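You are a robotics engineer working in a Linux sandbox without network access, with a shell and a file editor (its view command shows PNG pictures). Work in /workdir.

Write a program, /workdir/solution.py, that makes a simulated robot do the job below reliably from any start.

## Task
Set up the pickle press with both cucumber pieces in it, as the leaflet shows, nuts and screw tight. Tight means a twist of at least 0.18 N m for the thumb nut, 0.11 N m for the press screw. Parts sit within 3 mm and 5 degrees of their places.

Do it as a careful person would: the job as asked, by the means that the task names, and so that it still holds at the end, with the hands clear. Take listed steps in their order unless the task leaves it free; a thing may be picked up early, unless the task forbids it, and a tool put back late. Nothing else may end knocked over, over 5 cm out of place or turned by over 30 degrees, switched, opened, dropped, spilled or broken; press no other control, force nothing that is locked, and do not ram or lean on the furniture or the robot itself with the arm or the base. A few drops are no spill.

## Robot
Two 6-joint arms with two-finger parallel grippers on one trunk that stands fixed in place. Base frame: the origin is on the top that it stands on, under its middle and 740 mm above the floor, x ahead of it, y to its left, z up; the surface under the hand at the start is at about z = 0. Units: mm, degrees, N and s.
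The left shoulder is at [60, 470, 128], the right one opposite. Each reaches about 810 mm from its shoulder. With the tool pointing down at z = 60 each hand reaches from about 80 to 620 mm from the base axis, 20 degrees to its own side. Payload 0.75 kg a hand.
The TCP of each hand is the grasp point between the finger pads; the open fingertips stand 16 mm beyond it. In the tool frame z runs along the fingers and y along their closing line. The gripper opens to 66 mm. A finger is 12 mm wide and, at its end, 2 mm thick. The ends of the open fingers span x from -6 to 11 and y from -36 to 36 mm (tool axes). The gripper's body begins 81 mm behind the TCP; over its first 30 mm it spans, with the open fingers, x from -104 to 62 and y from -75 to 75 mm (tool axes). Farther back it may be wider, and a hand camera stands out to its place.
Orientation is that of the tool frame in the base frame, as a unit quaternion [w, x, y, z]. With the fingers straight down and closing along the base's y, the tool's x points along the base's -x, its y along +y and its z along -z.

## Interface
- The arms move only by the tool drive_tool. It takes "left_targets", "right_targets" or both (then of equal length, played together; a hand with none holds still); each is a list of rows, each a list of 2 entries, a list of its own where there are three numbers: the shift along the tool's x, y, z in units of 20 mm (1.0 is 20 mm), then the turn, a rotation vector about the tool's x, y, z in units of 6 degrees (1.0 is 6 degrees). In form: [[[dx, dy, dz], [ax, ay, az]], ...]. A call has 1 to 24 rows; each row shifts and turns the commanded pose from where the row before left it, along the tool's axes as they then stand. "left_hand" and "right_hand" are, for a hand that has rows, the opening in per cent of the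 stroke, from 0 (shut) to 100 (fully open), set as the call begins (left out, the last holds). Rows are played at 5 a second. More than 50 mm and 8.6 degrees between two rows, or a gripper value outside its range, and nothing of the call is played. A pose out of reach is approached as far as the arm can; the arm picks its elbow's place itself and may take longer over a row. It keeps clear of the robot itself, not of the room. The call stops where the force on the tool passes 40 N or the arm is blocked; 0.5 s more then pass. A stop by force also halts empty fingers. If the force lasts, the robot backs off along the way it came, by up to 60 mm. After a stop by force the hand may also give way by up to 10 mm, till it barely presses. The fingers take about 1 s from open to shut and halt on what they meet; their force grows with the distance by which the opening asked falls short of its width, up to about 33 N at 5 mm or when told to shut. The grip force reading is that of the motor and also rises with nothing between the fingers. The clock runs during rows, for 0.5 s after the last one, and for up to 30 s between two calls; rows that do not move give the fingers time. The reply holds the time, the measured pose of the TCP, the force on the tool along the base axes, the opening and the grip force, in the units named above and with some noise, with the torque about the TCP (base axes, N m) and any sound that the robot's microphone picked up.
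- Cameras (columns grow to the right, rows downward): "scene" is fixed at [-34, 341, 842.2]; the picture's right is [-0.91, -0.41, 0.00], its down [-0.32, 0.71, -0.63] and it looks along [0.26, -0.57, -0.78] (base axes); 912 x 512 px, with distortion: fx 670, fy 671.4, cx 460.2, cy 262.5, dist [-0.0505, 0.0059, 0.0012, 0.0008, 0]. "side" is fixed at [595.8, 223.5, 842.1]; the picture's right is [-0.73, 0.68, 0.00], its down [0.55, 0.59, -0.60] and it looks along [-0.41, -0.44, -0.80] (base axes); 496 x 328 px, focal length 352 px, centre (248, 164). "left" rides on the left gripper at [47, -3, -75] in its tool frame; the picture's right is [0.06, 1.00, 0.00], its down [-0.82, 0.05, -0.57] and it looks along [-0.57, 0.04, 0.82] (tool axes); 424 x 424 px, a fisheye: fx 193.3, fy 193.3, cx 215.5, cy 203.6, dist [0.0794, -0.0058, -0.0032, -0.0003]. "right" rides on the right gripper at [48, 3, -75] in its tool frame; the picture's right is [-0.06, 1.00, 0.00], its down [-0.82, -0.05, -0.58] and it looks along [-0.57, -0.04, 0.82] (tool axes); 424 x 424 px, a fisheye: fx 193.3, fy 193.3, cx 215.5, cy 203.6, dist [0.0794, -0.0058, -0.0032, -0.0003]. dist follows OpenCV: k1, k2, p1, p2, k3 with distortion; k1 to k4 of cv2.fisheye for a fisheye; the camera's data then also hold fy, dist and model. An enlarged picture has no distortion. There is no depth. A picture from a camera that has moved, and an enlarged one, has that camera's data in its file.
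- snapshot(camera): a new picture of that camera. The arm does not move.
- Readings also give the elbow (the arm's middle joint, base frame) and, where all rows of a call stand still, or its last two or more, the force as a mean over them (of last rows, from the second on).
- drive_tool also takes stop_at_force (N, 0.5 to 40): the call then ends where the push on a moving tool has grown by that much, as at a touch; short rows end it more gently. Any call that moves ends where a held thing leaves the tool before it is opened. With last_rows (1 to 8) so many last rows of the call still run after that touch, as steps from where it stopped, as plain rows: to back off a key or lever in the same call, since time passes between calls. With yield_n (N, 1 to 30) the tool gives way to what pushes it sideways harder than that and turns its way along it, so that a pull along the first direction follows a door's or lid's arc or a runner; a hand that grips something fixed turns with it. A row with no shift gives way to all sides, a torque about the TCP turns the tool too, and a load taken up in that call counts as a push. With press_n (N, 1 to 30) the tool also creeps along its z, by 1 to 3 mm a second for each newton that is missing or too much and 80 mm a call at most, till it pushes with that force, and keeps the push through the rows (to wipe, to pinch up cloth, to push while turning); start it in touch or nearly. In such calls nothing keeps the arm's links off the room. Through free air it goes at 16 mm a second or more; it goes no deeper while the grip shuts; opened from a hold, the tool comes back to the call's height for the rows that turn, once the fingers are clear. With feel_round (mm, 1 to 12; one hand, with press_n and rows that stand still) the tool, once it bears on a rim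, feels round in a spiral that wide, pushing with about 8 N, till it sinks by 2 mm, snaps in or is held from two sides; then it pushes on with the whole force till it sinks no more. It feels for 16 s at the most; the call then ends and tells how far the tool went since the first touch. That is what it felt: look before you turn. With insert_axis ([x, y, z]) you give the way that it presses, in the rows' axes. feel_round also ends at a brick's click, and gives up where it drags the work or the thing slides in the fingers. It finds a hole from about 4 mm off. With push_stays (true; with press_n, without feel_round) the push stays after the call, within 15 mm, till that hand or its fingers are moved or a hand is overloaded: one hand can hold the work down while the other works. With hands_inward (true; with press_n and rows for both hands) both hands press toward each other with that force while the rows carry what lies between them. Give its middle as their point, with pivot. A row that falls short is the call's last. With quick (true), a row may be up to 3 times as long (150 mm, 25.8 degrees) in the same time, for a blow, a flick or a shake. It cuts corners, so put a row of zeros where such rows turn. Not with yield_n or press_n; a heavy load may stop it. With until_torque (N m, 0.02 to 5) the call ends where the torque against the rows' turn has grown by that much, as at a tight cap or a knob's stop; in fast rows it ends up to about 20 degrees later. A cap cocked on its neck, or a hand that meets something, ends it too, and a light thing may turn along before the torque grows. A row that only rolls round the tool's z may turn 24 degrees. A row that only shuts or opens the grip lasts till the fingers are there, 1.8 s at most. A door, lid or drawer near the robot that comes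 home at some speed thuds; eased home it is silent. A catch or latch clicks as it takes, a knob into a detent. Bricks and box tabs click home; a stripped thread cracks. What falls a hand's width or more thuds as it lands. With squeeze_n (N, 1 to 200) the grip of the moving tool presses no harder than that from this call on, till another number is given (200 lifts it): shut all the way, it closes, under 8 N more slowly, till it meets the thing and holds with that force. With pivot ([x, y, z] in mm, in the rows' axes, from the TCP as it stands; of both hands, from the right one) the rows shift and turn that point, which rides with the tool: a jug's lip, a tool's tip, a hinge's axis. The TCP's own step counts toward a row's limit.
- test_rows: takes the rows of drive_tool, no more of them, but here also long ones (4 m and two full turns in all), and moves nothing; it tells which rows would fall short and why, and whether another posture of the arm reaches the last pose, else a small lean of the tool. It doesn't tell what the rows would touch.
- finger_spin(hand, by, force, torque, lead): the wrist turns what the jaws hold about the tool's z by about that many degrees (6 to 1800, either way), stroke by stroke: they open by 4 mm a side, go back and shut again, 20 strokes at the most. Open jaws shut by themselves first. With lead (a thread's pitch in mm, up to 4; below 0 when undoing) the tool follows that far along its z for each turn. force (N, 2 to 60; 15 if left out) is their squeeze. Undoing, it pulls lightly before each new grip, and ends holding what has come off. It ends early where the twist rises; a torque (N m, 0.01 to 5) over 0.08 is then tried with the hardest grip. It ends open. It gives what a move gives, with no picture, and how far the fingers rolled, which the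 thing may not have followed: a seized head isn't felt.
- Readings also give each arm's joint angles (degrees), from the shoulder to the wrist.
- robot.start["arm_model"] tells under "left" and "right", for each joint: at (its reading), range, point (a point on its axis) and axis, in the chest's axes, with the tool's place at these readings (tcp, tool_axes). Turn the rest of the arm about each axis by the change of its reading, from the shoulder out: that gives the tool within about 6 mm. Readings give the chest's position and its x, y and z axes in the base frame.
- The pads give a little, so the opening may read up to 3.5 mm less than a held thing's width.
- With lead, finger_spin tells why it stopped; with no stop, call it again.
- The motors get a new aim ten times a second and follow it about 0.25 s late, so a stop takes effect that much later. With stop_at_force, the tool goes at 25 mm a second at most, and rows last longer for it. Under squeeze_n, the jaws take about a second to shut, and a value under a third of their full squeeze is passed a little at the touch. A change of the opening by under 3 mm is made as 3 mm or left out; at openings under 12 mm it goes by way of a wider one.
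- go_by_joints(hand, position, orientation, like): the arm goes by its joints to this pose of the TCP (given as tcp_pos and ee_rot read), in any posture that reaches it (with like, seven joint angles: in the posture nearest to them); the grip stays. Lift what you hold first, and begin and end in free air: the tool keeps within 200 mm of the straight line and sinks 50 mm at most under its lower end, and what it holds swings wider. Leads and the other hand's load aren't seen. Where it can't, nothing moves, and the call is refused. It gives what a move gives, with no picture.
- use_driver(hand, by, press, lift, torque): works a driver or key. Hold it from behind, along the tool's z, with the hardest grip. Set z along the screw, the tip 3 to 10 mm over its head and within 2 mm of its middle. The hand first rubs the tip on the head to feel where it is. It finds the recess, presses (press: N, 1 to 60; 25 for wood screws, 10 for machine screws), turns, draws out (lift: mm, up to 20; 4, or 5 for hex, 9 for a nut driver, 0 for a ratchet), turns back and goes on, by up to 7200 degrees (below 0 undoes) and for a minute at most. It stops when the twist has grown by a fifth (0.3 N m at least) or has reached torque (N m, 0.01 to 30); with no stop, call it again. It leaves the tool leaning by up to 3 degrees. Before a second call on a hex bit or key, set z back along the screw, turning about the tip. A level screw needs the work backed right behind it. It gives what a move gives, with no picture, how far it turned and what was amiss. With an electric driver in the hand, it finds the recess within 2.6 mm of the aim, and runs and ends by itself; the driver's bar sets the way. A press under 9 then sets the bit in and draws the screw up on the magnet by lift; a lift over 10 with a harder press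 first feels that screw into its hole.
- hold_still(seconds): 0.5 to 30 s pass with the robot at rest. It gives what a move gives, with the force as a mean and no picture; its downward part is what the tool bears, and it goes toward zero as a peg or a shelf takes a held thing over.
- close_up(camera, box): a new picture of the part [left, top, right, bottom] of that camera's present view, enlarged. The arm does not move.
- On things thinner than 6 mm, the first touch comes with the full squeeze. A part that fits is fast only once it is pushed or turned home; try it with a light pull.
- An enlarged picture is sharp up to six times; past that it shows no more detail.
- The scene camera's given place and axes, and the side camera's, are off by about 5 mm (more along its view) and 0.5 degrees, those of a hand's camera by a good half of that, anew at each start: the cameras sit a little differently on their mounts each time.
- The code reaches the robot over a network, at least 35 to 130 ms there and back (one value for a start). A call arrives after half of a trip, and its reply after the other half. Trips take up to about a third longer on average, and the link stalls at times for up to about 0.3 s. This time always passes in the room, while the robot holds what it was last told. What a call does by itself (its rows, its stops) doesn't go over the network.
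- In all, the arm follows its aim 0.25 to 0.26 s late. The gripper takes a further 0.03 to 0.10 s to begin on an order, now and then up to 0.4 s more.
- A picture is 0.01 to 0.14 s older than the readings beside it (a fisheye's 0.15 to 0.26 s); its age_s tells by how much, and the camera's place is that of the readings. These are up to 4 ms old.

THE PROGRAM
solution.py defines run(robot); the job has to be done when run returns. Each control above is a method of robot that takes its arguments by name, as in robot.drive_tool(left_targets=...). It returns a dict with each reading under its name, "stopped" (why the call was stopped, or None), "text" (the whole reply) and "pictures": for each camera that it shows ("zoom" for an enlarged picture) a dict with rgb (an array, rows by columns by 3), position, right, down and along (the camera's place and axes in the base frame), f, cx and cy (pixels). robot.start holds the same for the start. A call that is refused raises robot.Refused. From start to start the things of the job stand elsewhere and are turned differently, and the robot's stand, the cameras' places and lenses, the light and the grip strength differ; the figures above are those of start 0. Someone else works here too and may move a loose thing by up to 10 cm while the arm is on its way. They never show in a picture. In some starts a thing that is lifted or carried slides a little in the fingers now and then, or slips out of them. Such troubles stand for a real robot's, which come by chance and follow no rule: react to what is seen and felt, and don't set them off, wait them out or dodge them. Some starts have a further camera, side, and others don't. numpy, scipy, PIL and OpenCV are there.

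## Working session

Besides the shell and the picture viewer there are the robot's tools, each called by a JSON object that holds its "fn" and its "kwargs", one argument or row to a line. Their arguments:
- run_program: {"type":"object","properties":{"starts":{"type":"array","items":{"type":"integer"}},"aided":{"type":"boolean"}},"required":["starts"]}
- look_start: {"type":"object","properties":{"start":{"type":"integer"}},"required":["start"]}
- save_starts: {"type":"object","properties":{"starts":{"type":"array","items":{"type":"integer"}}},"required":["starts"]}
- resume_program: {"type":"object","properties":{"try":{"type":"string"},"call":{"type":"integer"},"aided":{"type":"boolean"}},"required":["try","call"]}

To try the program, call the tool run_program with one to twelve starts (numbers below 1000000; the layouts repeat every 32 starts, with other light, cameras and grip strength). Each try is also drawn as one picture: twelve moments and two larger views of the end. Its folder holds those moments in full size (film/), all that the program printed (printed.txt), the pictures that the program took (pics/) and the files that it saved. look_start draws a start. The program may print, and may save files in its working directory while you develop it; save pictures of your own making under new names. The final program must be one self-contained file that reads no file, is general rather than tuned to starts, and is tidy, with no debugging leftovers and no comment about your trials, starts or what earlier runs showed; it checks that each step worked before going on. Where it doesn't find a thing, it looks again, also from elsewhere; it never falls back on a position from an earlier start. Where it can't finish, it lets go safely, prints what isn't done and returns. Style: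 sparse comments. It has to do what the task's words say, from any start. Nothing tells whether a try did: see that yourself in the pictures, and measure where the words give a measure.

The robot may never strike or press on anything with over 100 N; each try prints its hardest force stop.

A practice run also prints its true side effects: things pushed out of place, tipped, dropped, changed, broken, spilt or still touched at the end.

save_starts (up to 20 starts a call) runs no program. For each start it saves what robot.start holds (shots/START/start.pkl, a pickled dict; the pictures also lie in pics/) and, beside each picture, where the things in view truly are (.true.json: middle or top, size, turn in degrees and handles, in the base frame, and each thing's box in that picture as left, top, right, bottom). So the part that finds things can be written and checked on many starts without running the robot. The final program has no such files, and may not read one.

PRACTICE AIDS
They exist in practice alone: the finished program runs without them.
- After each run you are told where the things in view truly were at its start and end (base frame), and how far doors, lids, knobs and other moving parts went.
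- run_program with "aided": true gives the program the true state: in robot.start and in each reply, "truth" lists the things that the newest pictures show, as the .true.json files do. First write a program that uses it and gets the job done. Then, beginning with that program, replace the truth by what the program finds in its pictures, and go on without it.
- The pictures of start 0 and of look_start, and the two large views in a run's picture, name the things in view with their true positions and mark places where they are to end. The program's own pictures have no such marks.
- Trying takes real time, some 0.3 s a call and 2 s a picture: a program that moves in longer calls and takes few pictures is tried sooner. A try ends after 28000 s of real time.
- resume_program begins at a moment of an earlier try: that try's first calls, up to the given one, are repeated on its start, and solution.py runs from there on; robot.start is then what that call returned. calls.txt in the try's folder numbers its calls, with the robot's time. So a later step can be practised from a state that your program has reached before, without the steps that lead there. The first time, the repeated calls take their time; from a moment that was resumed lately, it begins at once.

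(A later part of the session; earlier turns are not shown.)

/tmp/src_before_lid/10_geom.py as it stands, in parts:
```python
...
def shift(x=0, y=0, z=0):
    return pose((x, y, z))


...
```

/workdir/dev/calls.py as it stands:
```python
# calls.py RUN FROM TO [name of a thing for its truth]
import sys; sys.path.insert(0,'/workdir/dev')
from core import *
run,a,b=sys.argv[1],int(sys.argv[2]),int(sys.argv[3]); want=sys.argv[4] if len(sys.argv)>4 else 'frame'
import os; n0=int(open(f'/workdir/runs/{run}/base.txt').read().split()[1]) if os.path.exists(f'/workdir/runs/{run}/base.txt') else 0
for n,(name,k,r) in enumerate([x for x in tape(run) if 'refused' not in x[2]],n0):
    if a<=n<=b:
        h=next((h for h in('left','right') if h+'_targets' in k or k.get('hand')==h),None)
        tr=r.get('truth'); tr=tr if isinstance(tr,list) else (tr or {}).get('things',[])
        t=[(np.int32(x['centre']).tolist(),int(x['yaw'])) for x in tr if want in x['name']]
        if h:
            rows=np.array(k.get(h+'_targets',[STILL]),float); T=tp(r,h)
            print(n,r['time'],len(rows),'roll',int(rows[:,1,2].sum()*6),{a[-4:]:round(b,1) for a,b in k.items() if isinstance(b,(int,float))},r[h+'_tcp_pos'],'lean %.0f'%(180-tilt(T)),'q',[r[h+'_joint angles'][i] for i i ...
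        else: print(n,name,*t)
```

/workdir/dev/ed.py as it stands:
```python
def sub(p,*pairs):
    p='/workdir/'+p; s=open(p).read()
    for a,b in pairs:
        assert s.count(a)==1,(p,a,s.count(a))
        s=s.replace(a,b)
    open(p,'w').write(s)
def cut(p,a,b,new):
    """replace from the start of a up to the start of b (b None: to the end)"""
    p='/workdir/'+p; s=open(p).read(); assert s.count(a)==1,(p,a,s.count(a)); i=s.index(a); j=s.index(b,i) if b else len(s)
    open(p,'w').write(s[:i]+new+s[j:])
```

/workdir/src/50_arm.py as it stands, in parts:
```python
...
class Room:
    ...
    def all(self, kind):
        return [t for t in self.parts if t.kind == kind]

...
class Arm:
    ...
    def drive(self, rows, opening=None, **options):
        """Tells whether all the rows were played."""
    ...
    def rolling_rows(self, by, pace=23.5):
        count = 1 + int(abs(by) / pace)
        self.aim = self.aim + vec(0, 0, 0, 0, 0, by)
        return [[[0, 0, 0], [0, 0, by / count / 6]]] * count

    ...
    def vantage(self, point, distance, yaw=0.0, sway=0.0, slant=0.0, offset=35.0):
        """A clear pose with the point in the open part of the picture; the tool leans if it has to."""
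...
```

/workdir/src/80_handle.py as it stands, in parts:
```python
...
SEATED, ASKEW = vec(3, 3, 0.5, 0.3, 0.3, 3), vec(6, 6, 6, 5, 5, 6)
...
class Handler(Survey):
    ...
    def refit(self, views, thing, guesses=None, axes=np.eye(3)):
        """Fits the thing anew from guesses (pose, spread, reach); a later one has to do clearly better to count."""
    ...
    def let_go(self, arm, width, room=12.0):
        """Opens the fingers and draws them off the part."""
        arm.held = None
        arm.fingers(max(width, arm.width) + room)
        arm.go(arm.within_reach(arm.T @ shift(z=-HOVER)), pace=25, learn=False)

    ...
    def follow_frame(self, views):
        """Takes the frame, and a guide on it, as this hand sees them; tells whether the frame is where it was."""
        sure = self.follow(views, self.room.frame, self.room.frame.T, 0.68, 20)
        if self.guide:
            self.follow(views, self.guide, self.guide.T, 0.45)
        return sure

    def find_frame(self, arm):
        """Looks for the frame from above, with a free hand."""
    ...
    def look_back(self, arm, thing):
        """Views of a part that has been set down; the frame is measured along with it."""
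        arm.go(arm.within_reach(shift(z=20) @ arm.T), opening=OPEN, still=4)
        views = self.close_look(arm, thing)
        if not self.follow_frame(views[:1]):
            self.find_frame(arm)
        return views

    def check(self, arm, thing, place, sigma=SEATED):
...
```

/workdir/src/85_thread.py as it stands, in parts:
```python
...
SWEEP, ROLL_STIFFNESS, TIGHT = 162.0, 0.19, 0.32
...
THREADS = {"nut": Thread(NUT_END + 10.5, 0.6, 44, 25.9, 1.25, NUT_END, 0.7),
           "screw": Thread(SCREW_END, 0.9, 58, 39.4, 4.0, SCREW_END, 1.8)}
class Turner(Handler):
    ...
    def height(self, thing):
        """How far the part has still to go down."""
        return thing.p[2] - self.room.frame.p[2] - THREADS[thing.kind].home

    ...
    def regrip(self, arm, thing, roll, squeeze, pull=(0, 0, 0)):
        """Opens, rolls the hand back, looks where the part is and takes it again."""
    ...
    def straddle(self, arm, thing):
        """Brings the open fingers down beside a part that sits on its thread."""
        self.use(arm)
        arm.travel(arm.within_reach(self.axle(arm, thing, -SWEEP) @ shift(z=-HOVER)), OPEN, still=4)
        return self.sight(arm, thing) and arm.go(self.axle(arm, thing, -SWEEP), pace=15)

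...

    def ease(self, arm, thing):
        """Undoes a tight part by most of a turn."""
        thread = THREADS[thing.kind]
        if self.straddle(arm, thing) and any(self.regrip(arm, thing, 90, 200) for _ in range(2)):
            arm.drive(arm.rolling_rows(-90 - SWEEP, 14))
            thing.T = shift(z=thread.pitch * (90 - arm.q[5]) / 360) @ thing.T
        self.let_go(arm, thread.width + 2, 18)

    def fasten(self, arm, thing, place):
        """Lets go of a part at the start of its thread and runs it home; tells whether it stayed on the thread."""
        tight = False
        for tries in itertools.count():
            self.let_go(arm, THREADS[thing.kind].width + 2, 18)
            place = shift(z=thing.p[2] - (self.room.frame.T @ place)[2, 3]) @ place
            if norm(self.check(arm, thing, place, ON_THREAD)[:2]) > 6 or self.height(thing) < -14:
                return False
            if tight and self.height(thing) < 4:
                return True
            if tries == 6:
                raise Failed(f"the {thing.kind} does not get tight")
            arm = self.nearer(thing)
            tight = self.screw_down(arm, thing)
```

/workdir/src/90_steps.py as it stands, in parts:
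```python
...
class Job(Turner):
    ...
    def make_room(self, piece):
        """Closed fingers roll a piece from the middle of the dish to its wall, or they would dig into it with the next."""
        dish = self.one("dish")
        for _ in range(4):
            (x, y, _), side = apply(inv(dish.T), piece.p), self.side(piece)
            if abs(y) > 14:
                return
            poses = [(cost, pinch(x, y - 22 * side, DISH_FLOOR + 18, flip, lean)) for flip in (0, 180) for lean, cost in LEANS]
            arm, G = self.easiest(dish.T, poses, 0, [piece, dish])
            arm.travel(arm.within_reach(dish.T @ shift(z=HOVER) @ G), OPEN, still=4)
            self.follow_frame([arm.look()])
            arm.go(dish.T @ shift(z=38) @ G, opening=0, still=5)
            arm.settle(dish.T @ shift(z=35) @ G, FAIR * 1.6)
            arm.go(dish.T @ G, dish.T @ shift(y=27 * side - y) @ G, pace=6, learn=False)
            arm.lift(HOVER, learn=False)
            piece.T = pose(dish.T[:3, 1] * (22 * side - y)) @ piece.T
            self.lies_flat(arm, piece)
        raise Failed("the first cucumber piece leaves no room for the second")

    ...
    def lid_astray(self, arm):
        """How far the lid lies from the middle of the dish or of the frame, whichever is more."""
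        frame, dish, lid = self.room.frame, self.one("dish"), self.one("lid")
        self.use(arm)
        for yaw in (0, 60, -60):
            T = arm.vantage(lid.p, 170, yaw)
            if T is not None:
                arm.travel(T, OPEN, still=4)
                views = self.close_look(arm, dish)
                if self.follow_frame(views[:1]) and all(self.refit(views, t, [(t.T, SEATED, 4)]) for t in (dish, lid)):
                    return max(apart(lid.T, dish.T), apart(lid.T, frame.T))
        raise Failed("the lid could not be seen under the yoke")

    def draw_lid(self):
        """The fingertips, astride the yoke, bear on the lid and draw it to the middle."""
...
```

```bash
cd /workdir; cat src/20_parts.py; cat dev/x.py; cat dev/trial.py
```

```text
# ---------------------------------------------------------------- the parts

BASE_TOP, SEAT_Z, SEAT_TOP, SHOULDER_Z, STUD_TOP, POST_X = 20.0, 22.0, 28.0, 92.0, 124.0, 90.0
DISH_L, DISH_W, DISH_H, DISH_WALL, DISH_FLOOR = 130.0, 85.0, 50.0, 3.0, 4.0
CUCUMBER_R, LID_H, YOKE_H, NUT_H, HUB_H, STAND_H = 15.0, 30.0, 16.0, 16.0, 4.0, 22.0
KNOB_HALF, LOBES, SCREW_TIP = 9.0, 1.4, -51.0
NUT_START, NUT_END, SCREW_START, SCREW_END = 115.0, 108.0, 154.0, 137.0

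# Solids are upright prisms: length, width, corner radius, bottom, top, x of the middle, wall.
SOLIDS = {
    "frame": [(224, 130, 2, 0, BASE_TOP, 0, 0), (147, 102, 12, BASE_TOP, SEAT_TOP, 0, 6)]
    + [(16, 16, 8, BASE_TOP, SHOULDER_Z, x, 0) for x in (-POST_X, POST_X)]
    + [(8, 8, 4, SHOULDER_Z, STUD_TOP, x, 0) for x in (-POST_X, POST_X)],
    "dish": [(DISH_L, DISH_W, 10, 0, DISH_H, 0, DISH_WALL), (DISH_L, DISH_W, 10, 0, DISH_FLOOR, 0, 0)],
    "cucumber": [(30, 30, 15, -50, 50, 0, 0)],
    "lid": [(118, 73, 8, 0, 8, 0, 0), (28, 28, 14, 8, LID_H, 0, 0)],
    "yoke": [(216, 34, 1, 0, YOKE_H, 0, 0)],
    "nut": [(28, 28, 14, HUB_H, NUT_H, 0, 0), (17, 17, 8.5, 0, HUB_H, 0, 0)],
    "screw": [(42, 42, 21, -KNOB_HALF, KNOB_HALF, 0, 0), (12, 12, 6, SCREW_TIP, -KNOB_HALF, 0, 0)],
    "stand": [(48, 48, 1, 0, STAND_H, 0, 0)],
    "board": [(100, 112, 1, 0, 9, 0, 0)],
    "cartridge": [(54, 54, 27, 0, 75, 0, 0)],
}


def prism_distance(P, solid):
    length, width, r, bottom, top, x, wall = solid
    a, b = np.abs(P[..., 0] - x) - length / 2 + r, np.abs(P[..., 1]) - width / 2 + r
    side = np.hypot(np.maximum(a, 0), np.maximum(b, 0)) + np.minimum(np.maximum(a, b), 0) - r
    if wall:
        side = np.abs(side + wall / 2) - wall / 2
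    up = np.maximum(bottom - P[..., 2], P[..., 2] - top)
    return np.hypot(np.maximum(side, 0), np.maximum(up, 0)) + np.minimum(np.maximum(side, up), 0)


@lru_cache(maxsize=None)
def rim_points(length, width, r, step=4.0):
    """Points round a rounded rectangle, with their outward normals."""
    points, normals = [], []
    for k in range(4):
        a, b = (length / 2, width / 2) if k % 2 == 0 else (width / 2, length / 2)
        n, m = int(2 * (b - r) / step), (int(np.clip(r / 2, 4, 7)) if r > 2.5 else 0)
        arc = (np.arange(m) + 0.5) * np.pi / 2 / max(m, 1)
        out = np.column_stack([np.cos(arc), np.sin(arc), 0 * arc])
        side = np.column_stack([np.full(n, a), ((np.arange(n) + 0.5) / max(n, 1) * 2 - 1) * (b - r), np.zeros(n)])
        R = turn(z=90 * k)
        points.append(apply(R, np.vstack([side, vec(a - r, b - r, 0) + r * out])))
        normals.append(apply(R, np.vstack([np.tile(vec(1, 0, 0), (n, 1)), out])))
    return np.vstack(points), np.vstack(normals)


# An edge is (points, tangents, outward directions, look); the look says what changes across it.

def loop(length, width, r, z, look, x=0.0):
    P, N = rim_points(length, width, r)
    return P + (x, 0, z), np.cross((0, 0, 1), N), N, look


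def ring(r, z, look, x=0.0):
    return loop(2 * r, 2 * r, r, z, look, x)


def outline(eye, length, width, r, bottom, top, look):
    P, T, N, _ = loop(length, width, r, 0, look)
    near = ((eye - P) * N).sum(1) > 0
    if eye[2] < bottom:
        near = ~near
    P[:, 2] = np.where(near, bottom, top)
    return P, T, N, look


def end_arc(eye, r, z, outward, look):
    """The half of an end face's rim that is part of the outline."""
    P, T, N, _ = ring(r, z, look)
    keep = (unit(eye - P) * N).sum(1) * np.sign((z - eye[2]) * outward) > 0.12
    return P[keep], T[keep], unit(N[keep] + (0, 0, outward)), look


def knob_rims(eye, outward):
    """At a grazing angle the knob's end face may look pale, and then its near rim shows."""
    slope = (eye[2] * outward - 8) / norm(eye[:2])
    P, T, N, look = ring(20.2, 8.3 * outward, "band")
    near = ((unit(eye - P) * N).sum(1) > 0.12) & (-0.45 < slope < (0.25 if outward > 0 else 0.05))
    rims = [(P[near], T[near], 0 * N[near] + (0, 0, outward), look)]
    return rims if -0.45 < slope < 0.05 else rims + [end_arc(eye, 20.6, 7.6 * outward, outward, "red")]


def flanks(eye, r, bottom, top, look, x=0.0):
    d = eye[:2] - (x, 0)
    z = np.linspace(bottom, top, max(3, int((top - bottom) / 2.5)) if norm(d) > 1.3 * r else 0)
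    a = np.arctan2(d[1], d[0]) + np.arccos(min(1, r / (norm(d) + 1e-9))) * np.repeat([1, -1], len(z))
    N = np.column_stack([np.cos(a), np.sin(a), 0 * a])
    return r * N + np.column_stack([0 * a + x, 0 * a, np.tile(z, 2)]), np.tile(vec(0, 0, 1), (len(a), 1)), N, look


def edges_of(kind, eye):
    if kind == "frame":
        studs = [e for x in (-POST_X, POST_X)
                 for e in (flanks(eye, 4, SHOULDER_Z + 3, STUD_TOP - 2, "steel", x), ring(3, STUD_TOP, "steel", x))]
        return [outline(eye, 224, 130, 1, 0, BASE_TOP, "wood")] + studs
    if kind == "dish":
        return [loop(DISH_L - 2.4, DISH_W - 2.4, 8.8, DISH_H - 0.8, "bead")]
    if kind == "cucumber":
        return [flanks(eye, 14.7, -48, 48, "green")] + [
            end_arc(eye, 14.7, 49.8 * s, s, "green") for s in (-1, 1)]
    if kind == "lid":
        return [outline(eye, 117.2, 72.2, 8, 0, 8, "wood"), ring(10.5, LID_H, "disc")]
    if kind == "yoke":
        return [outline(eye, 215.6, 33.6, 1, 0, YOKE_H, "wood"), ring(6.5, YOKE_H, "hole"), ring(12, YOKE_H, "insert")] + [
            ring(4.6, YOKE_H, "hole", x) for x in (-POST_X, POST_X)]
    if kind == "nut":
        rise = unit(eye - (0, 0, NUT_H / 2))[2]
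        if abs(rise) > 0.55:
            return [ring(13.85, NUT_H if rise > 0 else HUB_H, "brass"), ring(4.37, NUT_H if rise > 0 else 0.8, "bore")]
        return [flanks(eye, 13.5, HUB_H + 1, NUT_H - 1, "brass"), flanks(eye, 8.5, 0.5, HUB_H - 1, "brass")] + [
            end_arc(eye, r, z, way, "brass") for r, z, way in ((13.7, NUT_H, 1), (13.7, HUB_H, -1), (8.5, 0, -1))]
    if kind == "screw":
        return [flanks(eye, 5.8, SCREW_TIP + 9, -12, "steel"), end_arc(eye, 3.8, SCREW_TIP + 0.7, -1, "tip"),
                flanks(eye, 21.2, -5, 5, "red")] + knob_rims(eye, -1) + knob_rims(eye, 1)
    if kind == "stand":
        return [outline(eye, 48, 48, 1, 0, STAND_H, "wood"), ring(6.2, STAND_H, "hole")]
    if kind == "cartridge":
        return [ring(27, 75, "disc")]
    return [outline(eye, 100, 112, 1, 0, 8, "brass")]


# Weights of red, green and blue that give a value which rises outward across the edge.
LOOKS = {
    "wood": (-1, 0, 1), "hole": (1, 0, 0), "bore": (0.5, 0.5, -0.7), "disc": (1, 0, -1), "insert": (0, -0.6, 1),
    "green": (0.5, -1, 0.62), "red": (-1, 1, 0), "brass": (-0.5, -0.5, 1), "dark": (0.4, 0.3, 0.3),
    "bead": (1, 0, -0.6), "band": (0, 1, 0),
}

RESTING = vec(30, 30, 0.3, 0.15, 0.15, 20)


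class Thing:
    def __init__(self, kind, T, sigma=RESTING, solids=None):
        self.kind, self.T, self.sigma, self.solids = kind, T, sigma, solids or SOLIDS[kind]
        self.axes = np.eye(3)  # of sigma, which says how far a fit may move the thing
        self.score, self.support, self.seen = 0.0, 0.0, 0

    @property
    def p(self):
        return self.T[:3, 3]

    def distance(self, P):
        Q = apply(inv(self.T), P)
        return np.min([prism_distance(Q, s) for s in self.solids], axis=0)

    def edges(self, origin):
        return edges_of(self.kind, apply(inv(self.T), origin))

    def skin(self):
        """Points on the surface, in the thing's own frame."""
        return np.vstack([rim_points(length, width, r, 14)[0][::1 + (2 * r == width)] + (x, 0, z)
                          for length, width, r, bottom, top, x, _ in self.solids
                          for z in np.linspace(bottom, top, 2 + int((top - bottom) / 25))])


# The finger's cross-section along the tool's z: z, x from, x to, y from, y to (y from the pad).
FINGER = np.array([(16, -1, 9.5, 0, 2), (-35, -22, 19, 6, 21), (-48, -27, 29, 8, 25), (-60, -31, 27, 9, 25),
                   (-72, -22, 23, 10, 25)], float)


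def finger_points(width, side, low=-72.0, high=16.0, step=6.0):
    z = np.linspace(low, high, int((high - low) / step) + 1)
    x0, x1, y0, y1 = (np.interp(z, FINGER[::-1, 0], FINGER[::-1, k]) for k in (1, 2, 3, 4))
    return np.vstack([np.column_stack([x0 + (x1 - x0) * a, side * (width / 2 + y), z])
                      for a in np.linspace(0, 1, 4) for y in (y0, y1)])


def gripper_pieces(width):
    rail = np.array([(x, y, z) for x, z in ((-22, -66), (22, -74)) for y in (-75, -30, 0, 30, 75)], float)
    return [finger_points(width, s, *span) for s in (-1, 1) for span in ((-35, 16), (-72, -36))] + [rail]


# The rest of the hand as balls (x, y, z, radius): rail, the two cameras, motor and wrist.
BODY = np.array([(0, y, -99, 23) for y in (-56, -28, 0, 28, 56)] + [(48, 0, -82, 17), (30, 0, -105, 20)]
                + [(x, y, z, 22) for x, z in ((-50, -116), (-84, -116), (-99, -128)) for y in (-6, 6)]
                + [(0, 0, z, 38) for z in (-130, -165, -200)], float)
HULL = [(204, 180, 10, -240, -60, -28, 0), (80, 120, 10, -60, 26, 0, 0)]


@lru_cache(maxsize=64)
def hand_balls(width):
    fingers = np.vstack([finger_points(width, s, step=9.0) for s in (-1, 1)])
    return np.vstack([np.column_stack([fingers, np.zeros(len(fingers))]), BODY])


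class Fingers(Thing):
    """The open fingers, whose outline shows where the camera sits on the hand."""

    def __init__(self, view):
        super().__init__("fingers", view.tool, vec(4, 4, 4, 1e-3, 1e-3, 1e-3), [(1, 1, 0, 0, 1, 0, 0)])
        self.width = view.width

    def edges(self, origin):
        lines = (((8.5, 0.2, 16), (0, 0.2, 16), (0, -1, 0.5)), ((-1.4, 0.45, 14), (-17, 5.3, -24), (-1, -1, 0)),
                 ((9.8, 2.5, 14), (16.6, 15.1, -20), (1, 1, 0)))
        out = []
        for side, (a, b, n) in itertools.product((-1, 1), lines):
            mirror = vec(1, side, 1)
            P = (np.linspace(a, b, 14) + (0, self.width / 2, 0)) * mirror
            out.append((P, np.tile(unit(P[1] - P[0]), (14, 1)), np.tile(unit(vec(*n)) * mirror, (14, 1)), "dark"))
        return out
# pushes the lid aside, then lets the program set it right
screw, lid, frame = job.one("screw"), job.one("lid"), job.room.frame
arm = job.nearer(screw)
job.lid_astray(arm)
job.ease(arm, screw)
slide = Arm.slide
for k, way in enumerate(((0, 3.5, 0), (0, -3.5, 0), (3, 0, 0), (-2, 3, 0))):
    job.lid_astray(arm) if k == 0 else None
    log("== spoil", way)
    w = apply(frame.T, way) - lid.p; w[2] = 0
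    Arm.slide = lambda s, T, _: slide(s, T, w)
    job.draw_lid()
    Arm.slide = slide
    job.lid_astray(arm)
    if k == 3: break
    for _ in range(3):
        log("== mend")
        job.draw_lid()
        if job.lid_astray(arm) < 1.7: break
job.fasten(arm, screw, inv(frame.T) @ screw.T)
job.centre_lid()
STEPS=['survey','seat_dish','load_cucumbers','lay_lid','fit_yoke','tighten_nuts','tighten_screw']
def run(robot):
    """DEV = [last step] or [last step, run to resume, checkpoint]; last step 'x' runs dev/x.py"""
    t0=time.time(); robot=Tape(robot); steps=STEPS[:STEPS.index(DEV[0])+1] if DEV and DEV[0]!='x' else STEPS
    if len(DEV)>3:
        def far(o):
            st=pickle.load(open(f'/workdir/runs/{o[0]}/ck_{o[1]}.pkl','rb'))['arms']
            return sum(norm(vec(*d['reply'][d['name']+'_tcp_pos'])-robot.start[d['name']+'_tcp_pos']) for d in st)
        DEV[1:]=min(zip(DEV[1::2],DEV[2::2]),key=far); log('resumed',DEV); steps=STEPS[:min(7,STEPS.index(DEV[2])+2)] if DEV[0]=='survey' else steps
    if len(DEV)>1: job=restore(robot,f'/workdir/runs/{DEV[1]}/ck_{DEV[2]}.pkl'); steps=steps[STEPS.index(DEV[2])+1:]
    else: job=Job(robot)
    try:
        if DEV and DEV[0]=='x': exec(compile(open('/workdir/dev/x.py').read(),'x','exec'),dict(globals(),job=job,robot=robot)); steps=[]
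        for name in steps:
            getattr(job,name)()
            if name=='survey':
                for a in job.arms: log(a.name,a.rig.x)
                for t in job.room.parts: log(_p(t),round(float(t.score),2))
            checkpoint(job,name)
        for a in job.arms: job.park(a)
    except Exception: log(traceback.format_exc())
    log('wall',round(time.time()-t0))
```

```bash
cd /workdir; cat dev/lidtrace.py; cat dev/hooks.py; ls runs | tail -20
```

```text
import sys,re,os; sys.path.insert(0,'/workdir/dev')
from core import *
for run in sys.argv[1:]:
    L=open(f'/workdir/runs/{run}/log.txt').read().splitlines()
    arms,V=views_of(run); room,A=job_of(run,'fit_yoke'); F0=room.frame.T
    n0=int([l for l in L if 'checkpoint load_cuc' in l][0].split()[-1]); n1=int([l for l in L if 'checkpoint lay_lid' in l][0].split()[-1]); out=[]
    for l in L:
        g=re.search(r'\[ *([\d.]+)\] +refit #(\d+) True frame \[([^\]]*)\] h(\S+) t\S+ s([\d.]+)',l)
        if g and int(g[2])>=n1-2 and float(g[5])>0.75:
            n=int(g[2]); F=flat(*map(float,g[3].split()),float(g[4])); ch=F@inv(F0)
            vs=[v for v in V if v.n in(n-1,n) and not v.zoom][-1:]
            P={k:Thing(k,ch@room.all(k)[0].T,vec(4,4,1,.3,.3,2)) for k in('frame','dish','lid','yoke')}
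            oth=[P[k] for k in P if k!='yoke' or n>n1+15]
            P['lid'].T=P['dish'].T@shift(z=34)
            fit(vs,[P['frame'],P['dish'],P['lid']],(4,3,2,1.5,1.1),oth)
            if P['lid'].seen>25 and P['dish'].seen>25: out.append(f"{float(g[1]):.0f}: dish {apply(inv(P['frame'].T),P['dish'].p)[:2].round(1)} lid {apply(inv(P['dish'].T),P['lid'].p).round(1)} {P['lid'].support:.2f}")
    print(run,*out,sep='\n  ')
# development only: logging, recording, checkpoints
import pickle, sys, time, traceback, copyreg, types
np.set_printoptions(precision=2,suppress=True,linewidth=200)
_log=open('log.txt','w'); _T=[0.0]; _TR=[]
def log(*a): print(f'[{_T[0]:6.1f}]',*a,file=_log,flush=True)
class Tape:
    def __init__(s,robot): s.r=robot; s.start=robot.start; s.Refused=robot.Refused; s.n=0; s.f=open('tape.pkl','wb'); s.put('start',{},robot.start)
    def put(s,name,k,r):
        r=dict(r); r['pictures']={c:dict(p,rgb=cv2.imencode('.png',np.asarray(p['rgb']))[1]) for c,p in (r.get('pictures') or {}).items()}
        pickle.dump((name,k,r),s.f); s.f.flush()
    def __getattr__(s,name):
        if name.startswith('__'): raise AttributeError(name)
        def call(**k):
            try: r=getattr(s.r,name)(**k)
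            except s.Refused as e: log('REFUSED',name,e); s.put(name,k,dict(refused=str(e))); raise
            s.n+=1; _T[0]=r.get('time',_T[0]) or _T[0]; s.put(name,k,r)
            if r.get('truth'): _TR[:]=r['truth'] if isinstance(r['truth'],list) else r['truth']['things']
            if r.get('stopped'): log('STOPPED',name,r['stopped'])
            odd=[l for l in r['text'].splitlines() if not l.startswith(('left_','right_','chest','time','hardest press','stops so far','stopped in','left joints allow','right joints allow'))]
            if odd and name not in('snapshot','close_up'): log('  >',name,s.n,'|',' / '.join(odd))
            return r
        return call
Arm.force=property(lambda s:vec(*s.reply[s.name+'_force']))
_fr=open('friction.txt','w')
_play=Arm.play
def play(s,legs,*a,**k):
    q0=s.q; r=_play(s,legs,*a,**k)
    print(s.name,int(k.get('learn',True) and r and s.aim_known),int(bool(s.held)),*np.r_[q0,legs[-1][-1],s.aim,s.q,s.way,s.force].round(3),file=_fr,flush=True)
    return r
Arm.play=play
_settle=Arm.settle
def settle(s,T,tol,*a,**k):
    tip=k.get('tip',vec(0,0,16)); e=s.miss(T,tip)[0]; n=s.robot.n; r=_settle(s,T,tol,*a,**k)
    if s.robot.n>n: log('  settle',e[:3],'->',s.miss(T,tip)[0],s.robot.n-n,r)
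    return r
Arm.settle=settle
def wrap(cls,name,say):
    f=getattr(cls,name) if cls else globals()[name]
    def g(*a,**k):
        try: r=f(*a,**k)
        except Exception as e: log('!!',name,type(e).__name__,e,traceback.extract_tb(e.__traceback__)[-1].lineno); raise
        m=say(r,*a,**k)
        if m is not None: log(m)
        return r
    if cls: setattr(cls,name,staticmethod(g) if isinstance(cls.__dict__.get(name),staticmethod) else g)
    else: globals()[name]=g
def _p(t): return f"{t.kind} {t.p} h{heading(t.T[:3,2 if t.kind in('cucumber','screw') else 0]):.1f} t{tilt(t.T):.1f} s{t.support:.2f}/{t.seen}"+_tr(t)
def _tr(t):
    c=[x for x in _TR if t.kind in x['name'] and (t.kind!='screw' or 'stand' not in x['name'])]
    if not c: return ''
    x=min(c,key=lambda x:norm(x['centre']-t.p)); return f" TRUE {x['centre']} {x.get('yaw')} {x.get('tilt','')}"
wrap(None,'plan',lambda m,arms,room,t,*a:f'PLAN {t.kind} {t.p} {m.arm.name} final={m.final} cost {m.cost:.1f} lean {180-tilt(t.T@m.grip.G):.0f} G {m.grip.G[:3,3]} goal {m.goal[:3,3]} tilt {tilt(t.T):.0f}>{tilt(m.goal):.0f}' if m.arm else 'PLAN none')
wrap(Handler,'drag',lambda r,s,t:f'  DRAG #{s.robot.n} {_p(t)}')
wrap(Handler,'refit',lambda r,s,v,t,*a,**k:f'  refit #{s.robot.n} {r} {_p(t)}')
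wrap(Handler,'spot',lambda r,s,t,*a:f'  spot #{s.robot.n} {r} {_p(t)}')
wrap(Handler,'pick',lambda r,s,arm,t,g:f'  picked #{s.robot.n} w {arm.width} off {between(inv(g.G),inv(arm.grasp))}')
wrap(Handler,'inspect',lambda r,s,arm,g:f'  inspect #{s.robot.n} w {arm.width} off {between(inv(g.G),inv(arm.grasp))} {_p(arm.held)}')
wrap(Handler,'lower',lambda r,s,arm,goal,*a,**k:f'  lower #{s.robot.n} {between(goal,arm.held.T)} F {arm.force}')
wrap(Job,'lies_flat',lambda r,s,arm,t:f'  lies_flat #{s.robot.n} {r} {apply(inv(s.one("dish").T),t.p)}')
wrap(Job,'lid_astray',lambda r,s,arm:f'  ASTRAY #{s.robot.n} {r:.2f} dish {apply(inv(s.room.frame.T),s.one("dish").p)} lid {apply(inv(s.room.frame.T),s.one("lid").p)} yaw {(between(s.room.frame.T,s.one("lid").T)[5]+90)%180-90:.1f}')
_dip=Arm.dip
def dip(s,T,tip):
    if sys._getframe(1).f_code.co_name=='slide': log('    dip from',apply(s.T,tip),'to',apply(T,tip),'F',s.force)
    return _dip(s,T,tip)
Arm.dip=dip
wrap(Arm,'slide',lambda r,s,T,way:f'  SLIDE #{s.robot.n} {s.name} way {way} at {apply(s.T,(0,0,16))} F {s.force} lean {180-tilt(T):.0f}')
wrap(Handler,'check',lambda r,s,*a,**k:f'  check #{s.robot.n} {r}')
def checkpoint(job,name):
    pickle.dump({a.name:a.rig.x for a in job.arms},open('rigs.pkl','wb'))
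    parts=job.room.parts; job.arms[0].drive([STILL])
    st=dict(parts=[dict(vars(t)) for t in parts],placed=[parts.index(t) for t in job.placed],n=job.robot.n,
        arms=[{k:(dict(vars(v)) if k=='rig' else parts.index(v) if k=='held' and v else v) for k,v in vars(a).items() if k not in('robot','room','grip')} for a in job.arms])
    pickle.dump(st,open(f'ck_{name}.pkl','wb')); log('== checkpoint',name,'call',job.robot.n)
def restore(robot,path):
    st=pickle.load(open(path,'rb')); _T[0]=robot.start['time']; new=lambda c,d:(lambda o:(vars(o).update(d),o)[1])(c.__new__(c))
    job=Job.__new__(Job); job.robot=robot; job.room=room=Room(); job.views=[]; job.guide=None; room.parts=[new(Thing,dict(d,solids=SOLIDS[d['kind']])) for d in st['parts']]; room.frame=room.all('frame')[0]; room.home=room.frame.p.copy()
    job.placed=[room.parts[i] for i in st['placed']]; job.arms=[]; robot.n=st['n']
    for d in st['arms']:
        a=new(Arm,dict(d,failures=[])); a.rig=new(Rig,d['rig']); a.robot=robot; a.room=room; job.arms.append(a)
        if a.held is not None: a.held=room.parts[a.held]
    pickle.dump({a.name:a.rig.x for a in job.arms},open('rigs.pkl','wb')); open('base.txt','w').write(f'{DEV[1]} {robot.n}')
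    return job
wrap(Arm,'sink',lambda r,s,T,tip=vec(0,0,16),*a:f'  sink {r} {s.miss(T,tip)[0][:3]} F {s.force}')
wrap(Handler,'witness',lambda r,s,arm,v:f'  witness #{s.robot.n} off {between(inv(arm.grip.G),inv(arm.grasp))} {_p(arm.held)}')
wrap(Turner,'tighten',lambda r,s,arm,t:f'  TIGHTEN #{arm.robot.n} {r} q5 {arm.q[5]:.0f} M {arm.twist} lag {arm.aim[5]-arm.q[5]:.2f} w {arm.width}')
wrap(Turner,'stroke',lambda r,s,arm,t:f'  stroke {r} {arm.T[:3,3]} q5 {arm.q[5]:.0f} M {arm.twist} w {arm.width} F {arm.force}')
wrap(Handler,'find_frame',lambda r,s,arm:f'  FIND_FRAME #{s.robot.n} {_p(s.room.frame)}')
exec(compile(open('/workdir/dev/trial.py').read(),'trial','exec'))
051_start145
051_start146
051_start147
052_start139
053_start100020
053_start100029
053_start200021
053_start200030
053_start300022
053_start300031
053_start400023
053_start500024
053_start600025
053_start700026
053_start800027
053_start900028
054_start200030
055_start200030
056_start200030
057_start200030
```

```bash
cd /workdir; cat runs/057*/log.txt | cut -c1-220 | head -80; cat dev/sum.sh
```

```text
[ 750.6]   refit #460 True frame [ 377.09 -117.91   -0.01] h89.0 t0.2 s0.97/169
[ 750.6]   refit #460 True dish [ 376.37 -117.59   22.45] h88.9 t0.3 s0.77/125
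[ 750.6]   refit #460 True lid [ 375.2  -117.17   56.25] h88.7 t0.4 s0.98/125
[ 750.6]   ASTRAY #460 2.03 dish [ 0.28  0.64 22.46] lid [ 0.64  1.68 56.26] yaw -0.4
[ 757.6]   refit #463 True screw [ 376.54 -117.68  132.89] h30.3 t0.0 s0.82/23
[ 762.9]   refit #466 True screw [ 377.83 -118.8   133.35] h91.3 t0.0 s0.71/22
[ 764.1]   settle [ 9.63  0.27 -0.58] -> [-1.16 -1.19 -0.33 -0.54  0.54  0.01] 1 True
[ 780.5]   refit #476 False frame [ 378.38 -119.03   -0.01] h89.0 t0.2 s0.97/169
[ 784.3]   refit #479 False frame [ 378.38 -119.03   -0.01] h89.0 t0.2 s0.97/169
[ 789.6]   refit #482 False frame [ 378.38 -119.03   -0.01] h89.0 t0.2 s0.97/169
[ 789.6] !! lid_astray Failed the lid could not be seen under the yoke 1963
[ 789.6] Traceback (most recent call last):
  File "trial", line 13, in run
  File "x", line 8, in <module>
  File "hooks", line 40, in g
  File "solution.py", line 1963, in lid_astray
    raise Failed("the lid could not be seen under the yoke")
<run_path>.Failed: the lid could not be seen under the yoke

[ 789.6] wall 29
#!/bin/bash
# irregular events of a batch
for r in /workdir/runs/$1_*; do echo "== $(basename $r) $(grep TIGHTEN $r/log.txt | awk '{for(i=1;i<=NF;i++) if($i=="M") printf "%s ",$(i+1)}')"; grep -E "!!|left the tool|force on|blocked|REFUSED|FIND_FRAME|DRAG|leant|PLAN none|spot #" $r/log.txt | cut -c1-130; done
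```

```bash
cd /workdir; for r in 053_start200030 053_start300031 053_start800027; do timeout 250 python3 dev/lidtrace.py $r 2>&1 | tail -22; grep -E "checkpoint" runs/$r/log.txt; done; python3 dev/calls.py 057_start200030 461 476 | cut -c1-250
```

```text
053_start200030
  272: dish [0.7 1.8] lid [ 0.6  0.1 33.9] 0.96
  287: dish [-0.   0.6] lid [ 0.1  0.5 33.9] 0.32
  305: dish [0. 1.] lid [ 0.8 -0.  35.3] 0.99
  497: dish [0.3 0.4] lid [-0.1  1.8 35.3] 0.90
  615: dish [0.1 0.8] lid [-0.1  1.4 35.2] 0.88
  666: dish [-0.3 -0.1] lid [ 1.4  2.3 33.9] 0.75
  749: dish [-0. -0.] lid [ 1.8  3.  34.7] 0.64
[ 109.5] == checkpoint survey call 48
[ 145.1] == checkpoint seat_dish call 72
[ 234.2] == checkpoint load_cucumbers call 125
[ 273.1] == checkpoint lay_lid call 154
[ 305.9] == checkpoint fit_yoke call 179
[ 616.2] == checkpoint tighten_nuts call 372
[ 750.3] == checkpoint tighten_screw call 457
053_start300031
  283: dish [-0. -0.] lid [-0.2 -2.3 34.1] 0.99
  322: dish [ 0.6 -0.5] lid [-1.4 -2.1 35.5] 0.60
  476: dish [1.5 1.3] lid [-3.2 -4.  33.7] 0.81
  517: dish [ 0.8 -0.8] lid [-1.7  0.8 33.7] 0.66
  644: dish [ 0.4 -0.8] lid [-1.   1.2 34.4] 0.73
  796: dish [ 0.1 -0.1] lid [-0.6 -2.5 34.2] 0.62
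[ 118.5] == checkpoint survey call 49
[ 157.2] == checkpoint seat_dish call 75
[ 240.9] == checkpoint load_cucumbers call 127
[ 284.6] == checkpoint lay_lid call 158
[ 323.3] == checkpoint fit_yoke call 186
[ 645.2] == checkpoint tighten_nuts call 379
[ 797.1] == checkpoint tighten_screw call 469
053_start800027
  324: dish [-0.8  0.7] lid [-1.  -0.  33.3] 0.30
  336: dish [-1.2  0.7] lid [ 0.3 -0.2 34.4] 1.00
  374: dish [0.4 2. ] lid [-2.1 -0.8 34.5] 0.96
  496: dish [0.6 1.9] lid [-1.6 -0.2 33.9] 0.97
  552: dish [-0.7  0.9] lid [ 0.2  0.5 33.6] 1.00
  659: dish [-0.7  1. ] lid [-0.6  1.9 35.1] 0.86
  822: dish [-1.   0.9] lid [ 0.6  2.2 35.5] 0.81
[ 110.6] == checkpoint survey call 48
[ 146.1] == checkpoint seat_dish call 73
[ 246.0] == checkpoint load_cucumbers call 133
[ 310.8] == checkpoint lay_lid call 177
[ 337.5] == checkpoint fit_yoke call 197
[ 660.3] == checkpoint tighten_nuts call 405
[ 823.6] == checkpoint tighten_screw call 502
461 756.2 24 roll -162 {'hand': 100.0} [380.6, -111.8, 191.8] lean 1 q [24.3, 63.0, -161.8] w 65.9 F [6.0, 7.0, 1.8]
462 757.6 4 roll 0 {'hand': 100.0} [380.3, -112.0, 191.1] lean 1 q [24.1, 63.4, -161.8] w 65.9 F [6.4, 6.4, 2.6]
463 snapshot
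464 759.5 6 roll 0 {} [376.9, -113.3, 146.6] lean 2 q [23.1, 73.5, -161.8] w 65.9 F [5.6, 5.0, 1.2]
465 762.9 14 roll 252 {'hand': 87.9} [377.1, -113.1, 147.3] lean 2 q [23.1, 73.4, 89.8] w 58.0 F [-2.9, -2.5, -0.4]
466 snapshot
467 764.1 3 roll 0 {} [387.8, -111.8, 147.1] lean 3 q [24.3, 71.5, 89.6] w 58.0 F [-3.5, -4.4, -1.1]
468 765.5 4 roll 0 {'ze_n': 200, 'hand': 0.0} [387.5, -112.4, 147.1] lean 3 q [24.3, 71.5, 89.5] w 39.5 F [0.1, -0.9, 0.5]
469 766.4 2 roll 0 {} [387.5, -112.4, 146.8] lean 3 q [24.3, 71.5, 89.5] w 39.5 F [-6.2, -6.1, 6.9]
470 770.8 19 roll -252 {} [387.9, -115.5, 148.7] lean 2 q [24.2, 71.2, -161.7] w 39.5 F [-9.6, -12.5, 12.5]
471 772.0 2 roll 0 {'hand': 90.0} [389.6, -112.3, 142.1] lean 2 q [25.0, 71.2, -162.2] w 59.5 F [-0.1, 1.3, 1.7]
472 773.7 6 roll 0 {} [389.9, -111.4, 193.2] lean 2 q [24.7, 62.0, -162.2] w 59.5 F [-5.3, -5.8, -2.1]
473 779.2 24 roll 162 {'hand': 100.0} [403.7, -87.0, 227.7] lean 2 q [34.9, 38.3, 1.0] w 65.5 F [-6.2, -6.5, -4.1]
474 780.5 4 roll 0 {'hand': 100.0} [403.9, -86.8, 227.6] lean 2 q [34.9, 38.2, 1.1] w 65.5 F [-5.7, -6.6, -4.2]
475 snapshot
476 close_up
```

```bash
cd /workdir; grep -h TIGHTEN runs/053_*/log.txt | awk 'NR%3==0' | head -14; PYTHONPATH=dev python3 - <<'E'
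from ed import *
cut('src/85_thread.py','    def ease(self','    def fasten(self','''    def ease(self, arm, thing):
        """Undoes a tight part by half a turn, the first bit with the hardest grip."""
        thread, thing.T = THREADS[thing.kind], shift(z=-self.height(thing)) @ thing.T
        for squeeze, by in ((200, 30), (12, SWEEP)) * self.straddle(arm, thing):
            if any(self.regrip(arm, thing, 0, squeeze) for _ in range(2)):
                arm.drive(arm.rolling_rows(-by, 14))
                thing.T = shift(z=thread.pitch * by / 360) @ thing.T
        self.let_go(arm, thread.width + 2, 18)

''')
sub('src/90_steps.py',('''        for yaw in (0, 60, -60):
            T = arm.vantage(lid.p, 170, yaw)''','''        for yaw in (0, 60, -60, 0):
            T = arm.vantage(lid.p, 170, yaw)'''),
('''                if self.follow_frame(views[:1]) and all(self.refit(views, t, [(t.T, SEATED, 4)]) for t in (dish, lid)):
''','''                if not self.follow_frame(views[:1]):
                    self.find_frame(arm)
                elif all(self.refit(views, t, [(t.T, SEATED, 4)]) for t in (dish, lid)):
'''),
('''            for _ in range(4):
                self.draw_lid()
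                if self.lid_astray(arm) < 1.7:
                    break
''','''            with contextlib.suppress(Failed):
                for _ in range(4):
                    if self.lid_astray(arm) < 1.7:
                        break
                    self.draw_lid()
'''))
E
sed -n '/def ease/,/def fasten/p' src/85_thread.py; python3 dev/build.py x 053_start200030 tighten_screw
```

```text
[1023.1]   TIGHTEN #613 True q5 9 M 0.49 lag 2.10 w 40.3
[ 738.5]   TIGHTEN #458 True q5 16 M 0.41 lag 1.70 w 39.8
[ 795.0]   TIGHTEN #473 True q5 16 M 0.51 lag 2.10 w 40.4
[ 744.4]   TIGHTEN #451 True q5 10 M 0.37 lag 1.68 w 40.3
[ 802.9]   TIGHTEN #477 True q5 1 M 0.54 lag 2.42 w 40.6
[ 791.1]   TIGHTEN #463 True q5 9 M 0.37 lag 1.57 w 40.2
[ 830.3]   TIGHTEN #481 True q5 13 M 0.54 lag 2.52 w 40.0
[ 807.9]   TIGHTEN #473 True q5 8 M 0.6 lag 2.44 w 40.2
[ 750.0]   TIGHTEN #423 True q5 9 M 0.43 lag 1.92 w 39.9
[ 760.0]   TIGHTEN #469 True q5 25 M 0.41 lag 1.75 w 26.2
[ 654.9]   TIGHTEN #399 True q5 3 M 0.35 lag 1.88 w 25.9
[ 576.0]   TIGHTEN #320 True q5 4 M 0.33 lag 1.62 w 25.8
    def ease(self, arm, thing):
        """Undoes a tight part by half a turn, the first bit with the hardest grip."""
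        thread, thing.T = THREADS[thing.kind], shift(z=-self.height(thing)) @ thing.T
        for squeeze, by in ((200, 30), (12, SWEEP)) * self.straddle(arm, thing):
            if any(self.regrip(arm, thing, 0, squeeze) for _ in range(2)):
                arm.drive(arm.rolling_rows(-by, 14))
                thing.T = shift(z=thread.pitch * by / 360) @ thing.T
        self.let_go(arm, thread.width + 2, 18)

    def fasten(self, arm, thing, place):
2031 lines
```

{"fn": "resume_program", "kwargs": {
  "try": "053_start200030",
  "call": 457
}}

```text
start 200030: the program ran to its end; ended at 1038 s after 210 calls; force stops 0; side effects: none; picture: runs/058_start200030/film.png
truly, at the start (base frame, mm): enamel dish middle [423.0, 137.0, 25.0], turned -84.0 degrees; cucumber piece middle [157.0, 26.0, 15.0], turned -131.0 degrees; cucumber piece middle [120.0, 166.0, 15.0], turned -14.0 degrees; drop lid middle [516.0, -350.0, 15.0], turned -101.0 degrees; yoke bar middle [168.0, -110.0, 8.0], turned -162.0 degrees; thumb nut middle [265.0, -496.0, 8.0], turned -72.0 degrees; thumb nut middle [274.0, -391.0, 8.0], turned 52.0 degrees; press screw middle [390.0, -410.0, 21.0], turned -74.0 degrees; bamboo board middle [275.0, 95.0, 5.0], turned -90.0 degrees; press frame middle [395.0, -120.0, 62.0], turned -90.0 degrees; leaflet middle [595.0, -43.0, 133.0], turned -92.0 degrees; new cartridge middle [335.0, 300.0, 38.0], turned 90.0 degrees; screw stand middle [300.0, -298.0, 11.0], turned -90.0 degrees; lock knob middle [355.0, 470.0, 159.0], turned -90.0 degrees; sealing collar middle [355.0, 470.0, 116.0], turned -90.0 degrees; filter housing middle [355.0, 470.0, 87.0], turned 90.0 degrees
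truly, at the end (base frame, mm): enamel dish middle [382.0, -118.0, 47.0], turned -91.0 degrees; drop lid middle [382.0, -118.0, 71.0], turned -91.0 degrees; yoke bar middle [382.0, -118.0, 100.0], turned -90.0 degrees; thumb nut middle [383.0, -28.0, 116.0], turned -100.0 degrees; thumb nut middle [381.0, -208.0, 116.0], turned 51.0 degrees; press screw middle [382.0, -118.0, 117.0], turned -55.0 degrees; lock knob middle [355.0, 470.0, 159.0], turned -90.0 degrees; filter housing middle [355.0, 470.0, 87.0], turned 90.0 degrees; stained cartridge middle [355.0, 470.0, 70.0], turned 90.0 degrees; new cartridge middle [335.0, 300.0, 38.0], turned 90.0 degrees; screw stand middle [300.0, -298.0, 11.0], turned -90.0 degrees; leaflet middle [614.0, 500.0, 133.0], turned -90.0 degrees; press frame middle [382.0, -118.0, 62.0], turned -91.0 degrees; steel tray middle [335.0, 660.0, 14.0], turned -90.0 degrees; bamboo board middle [275.0, 95.0, 5.0], turned -90.0 degrees
```

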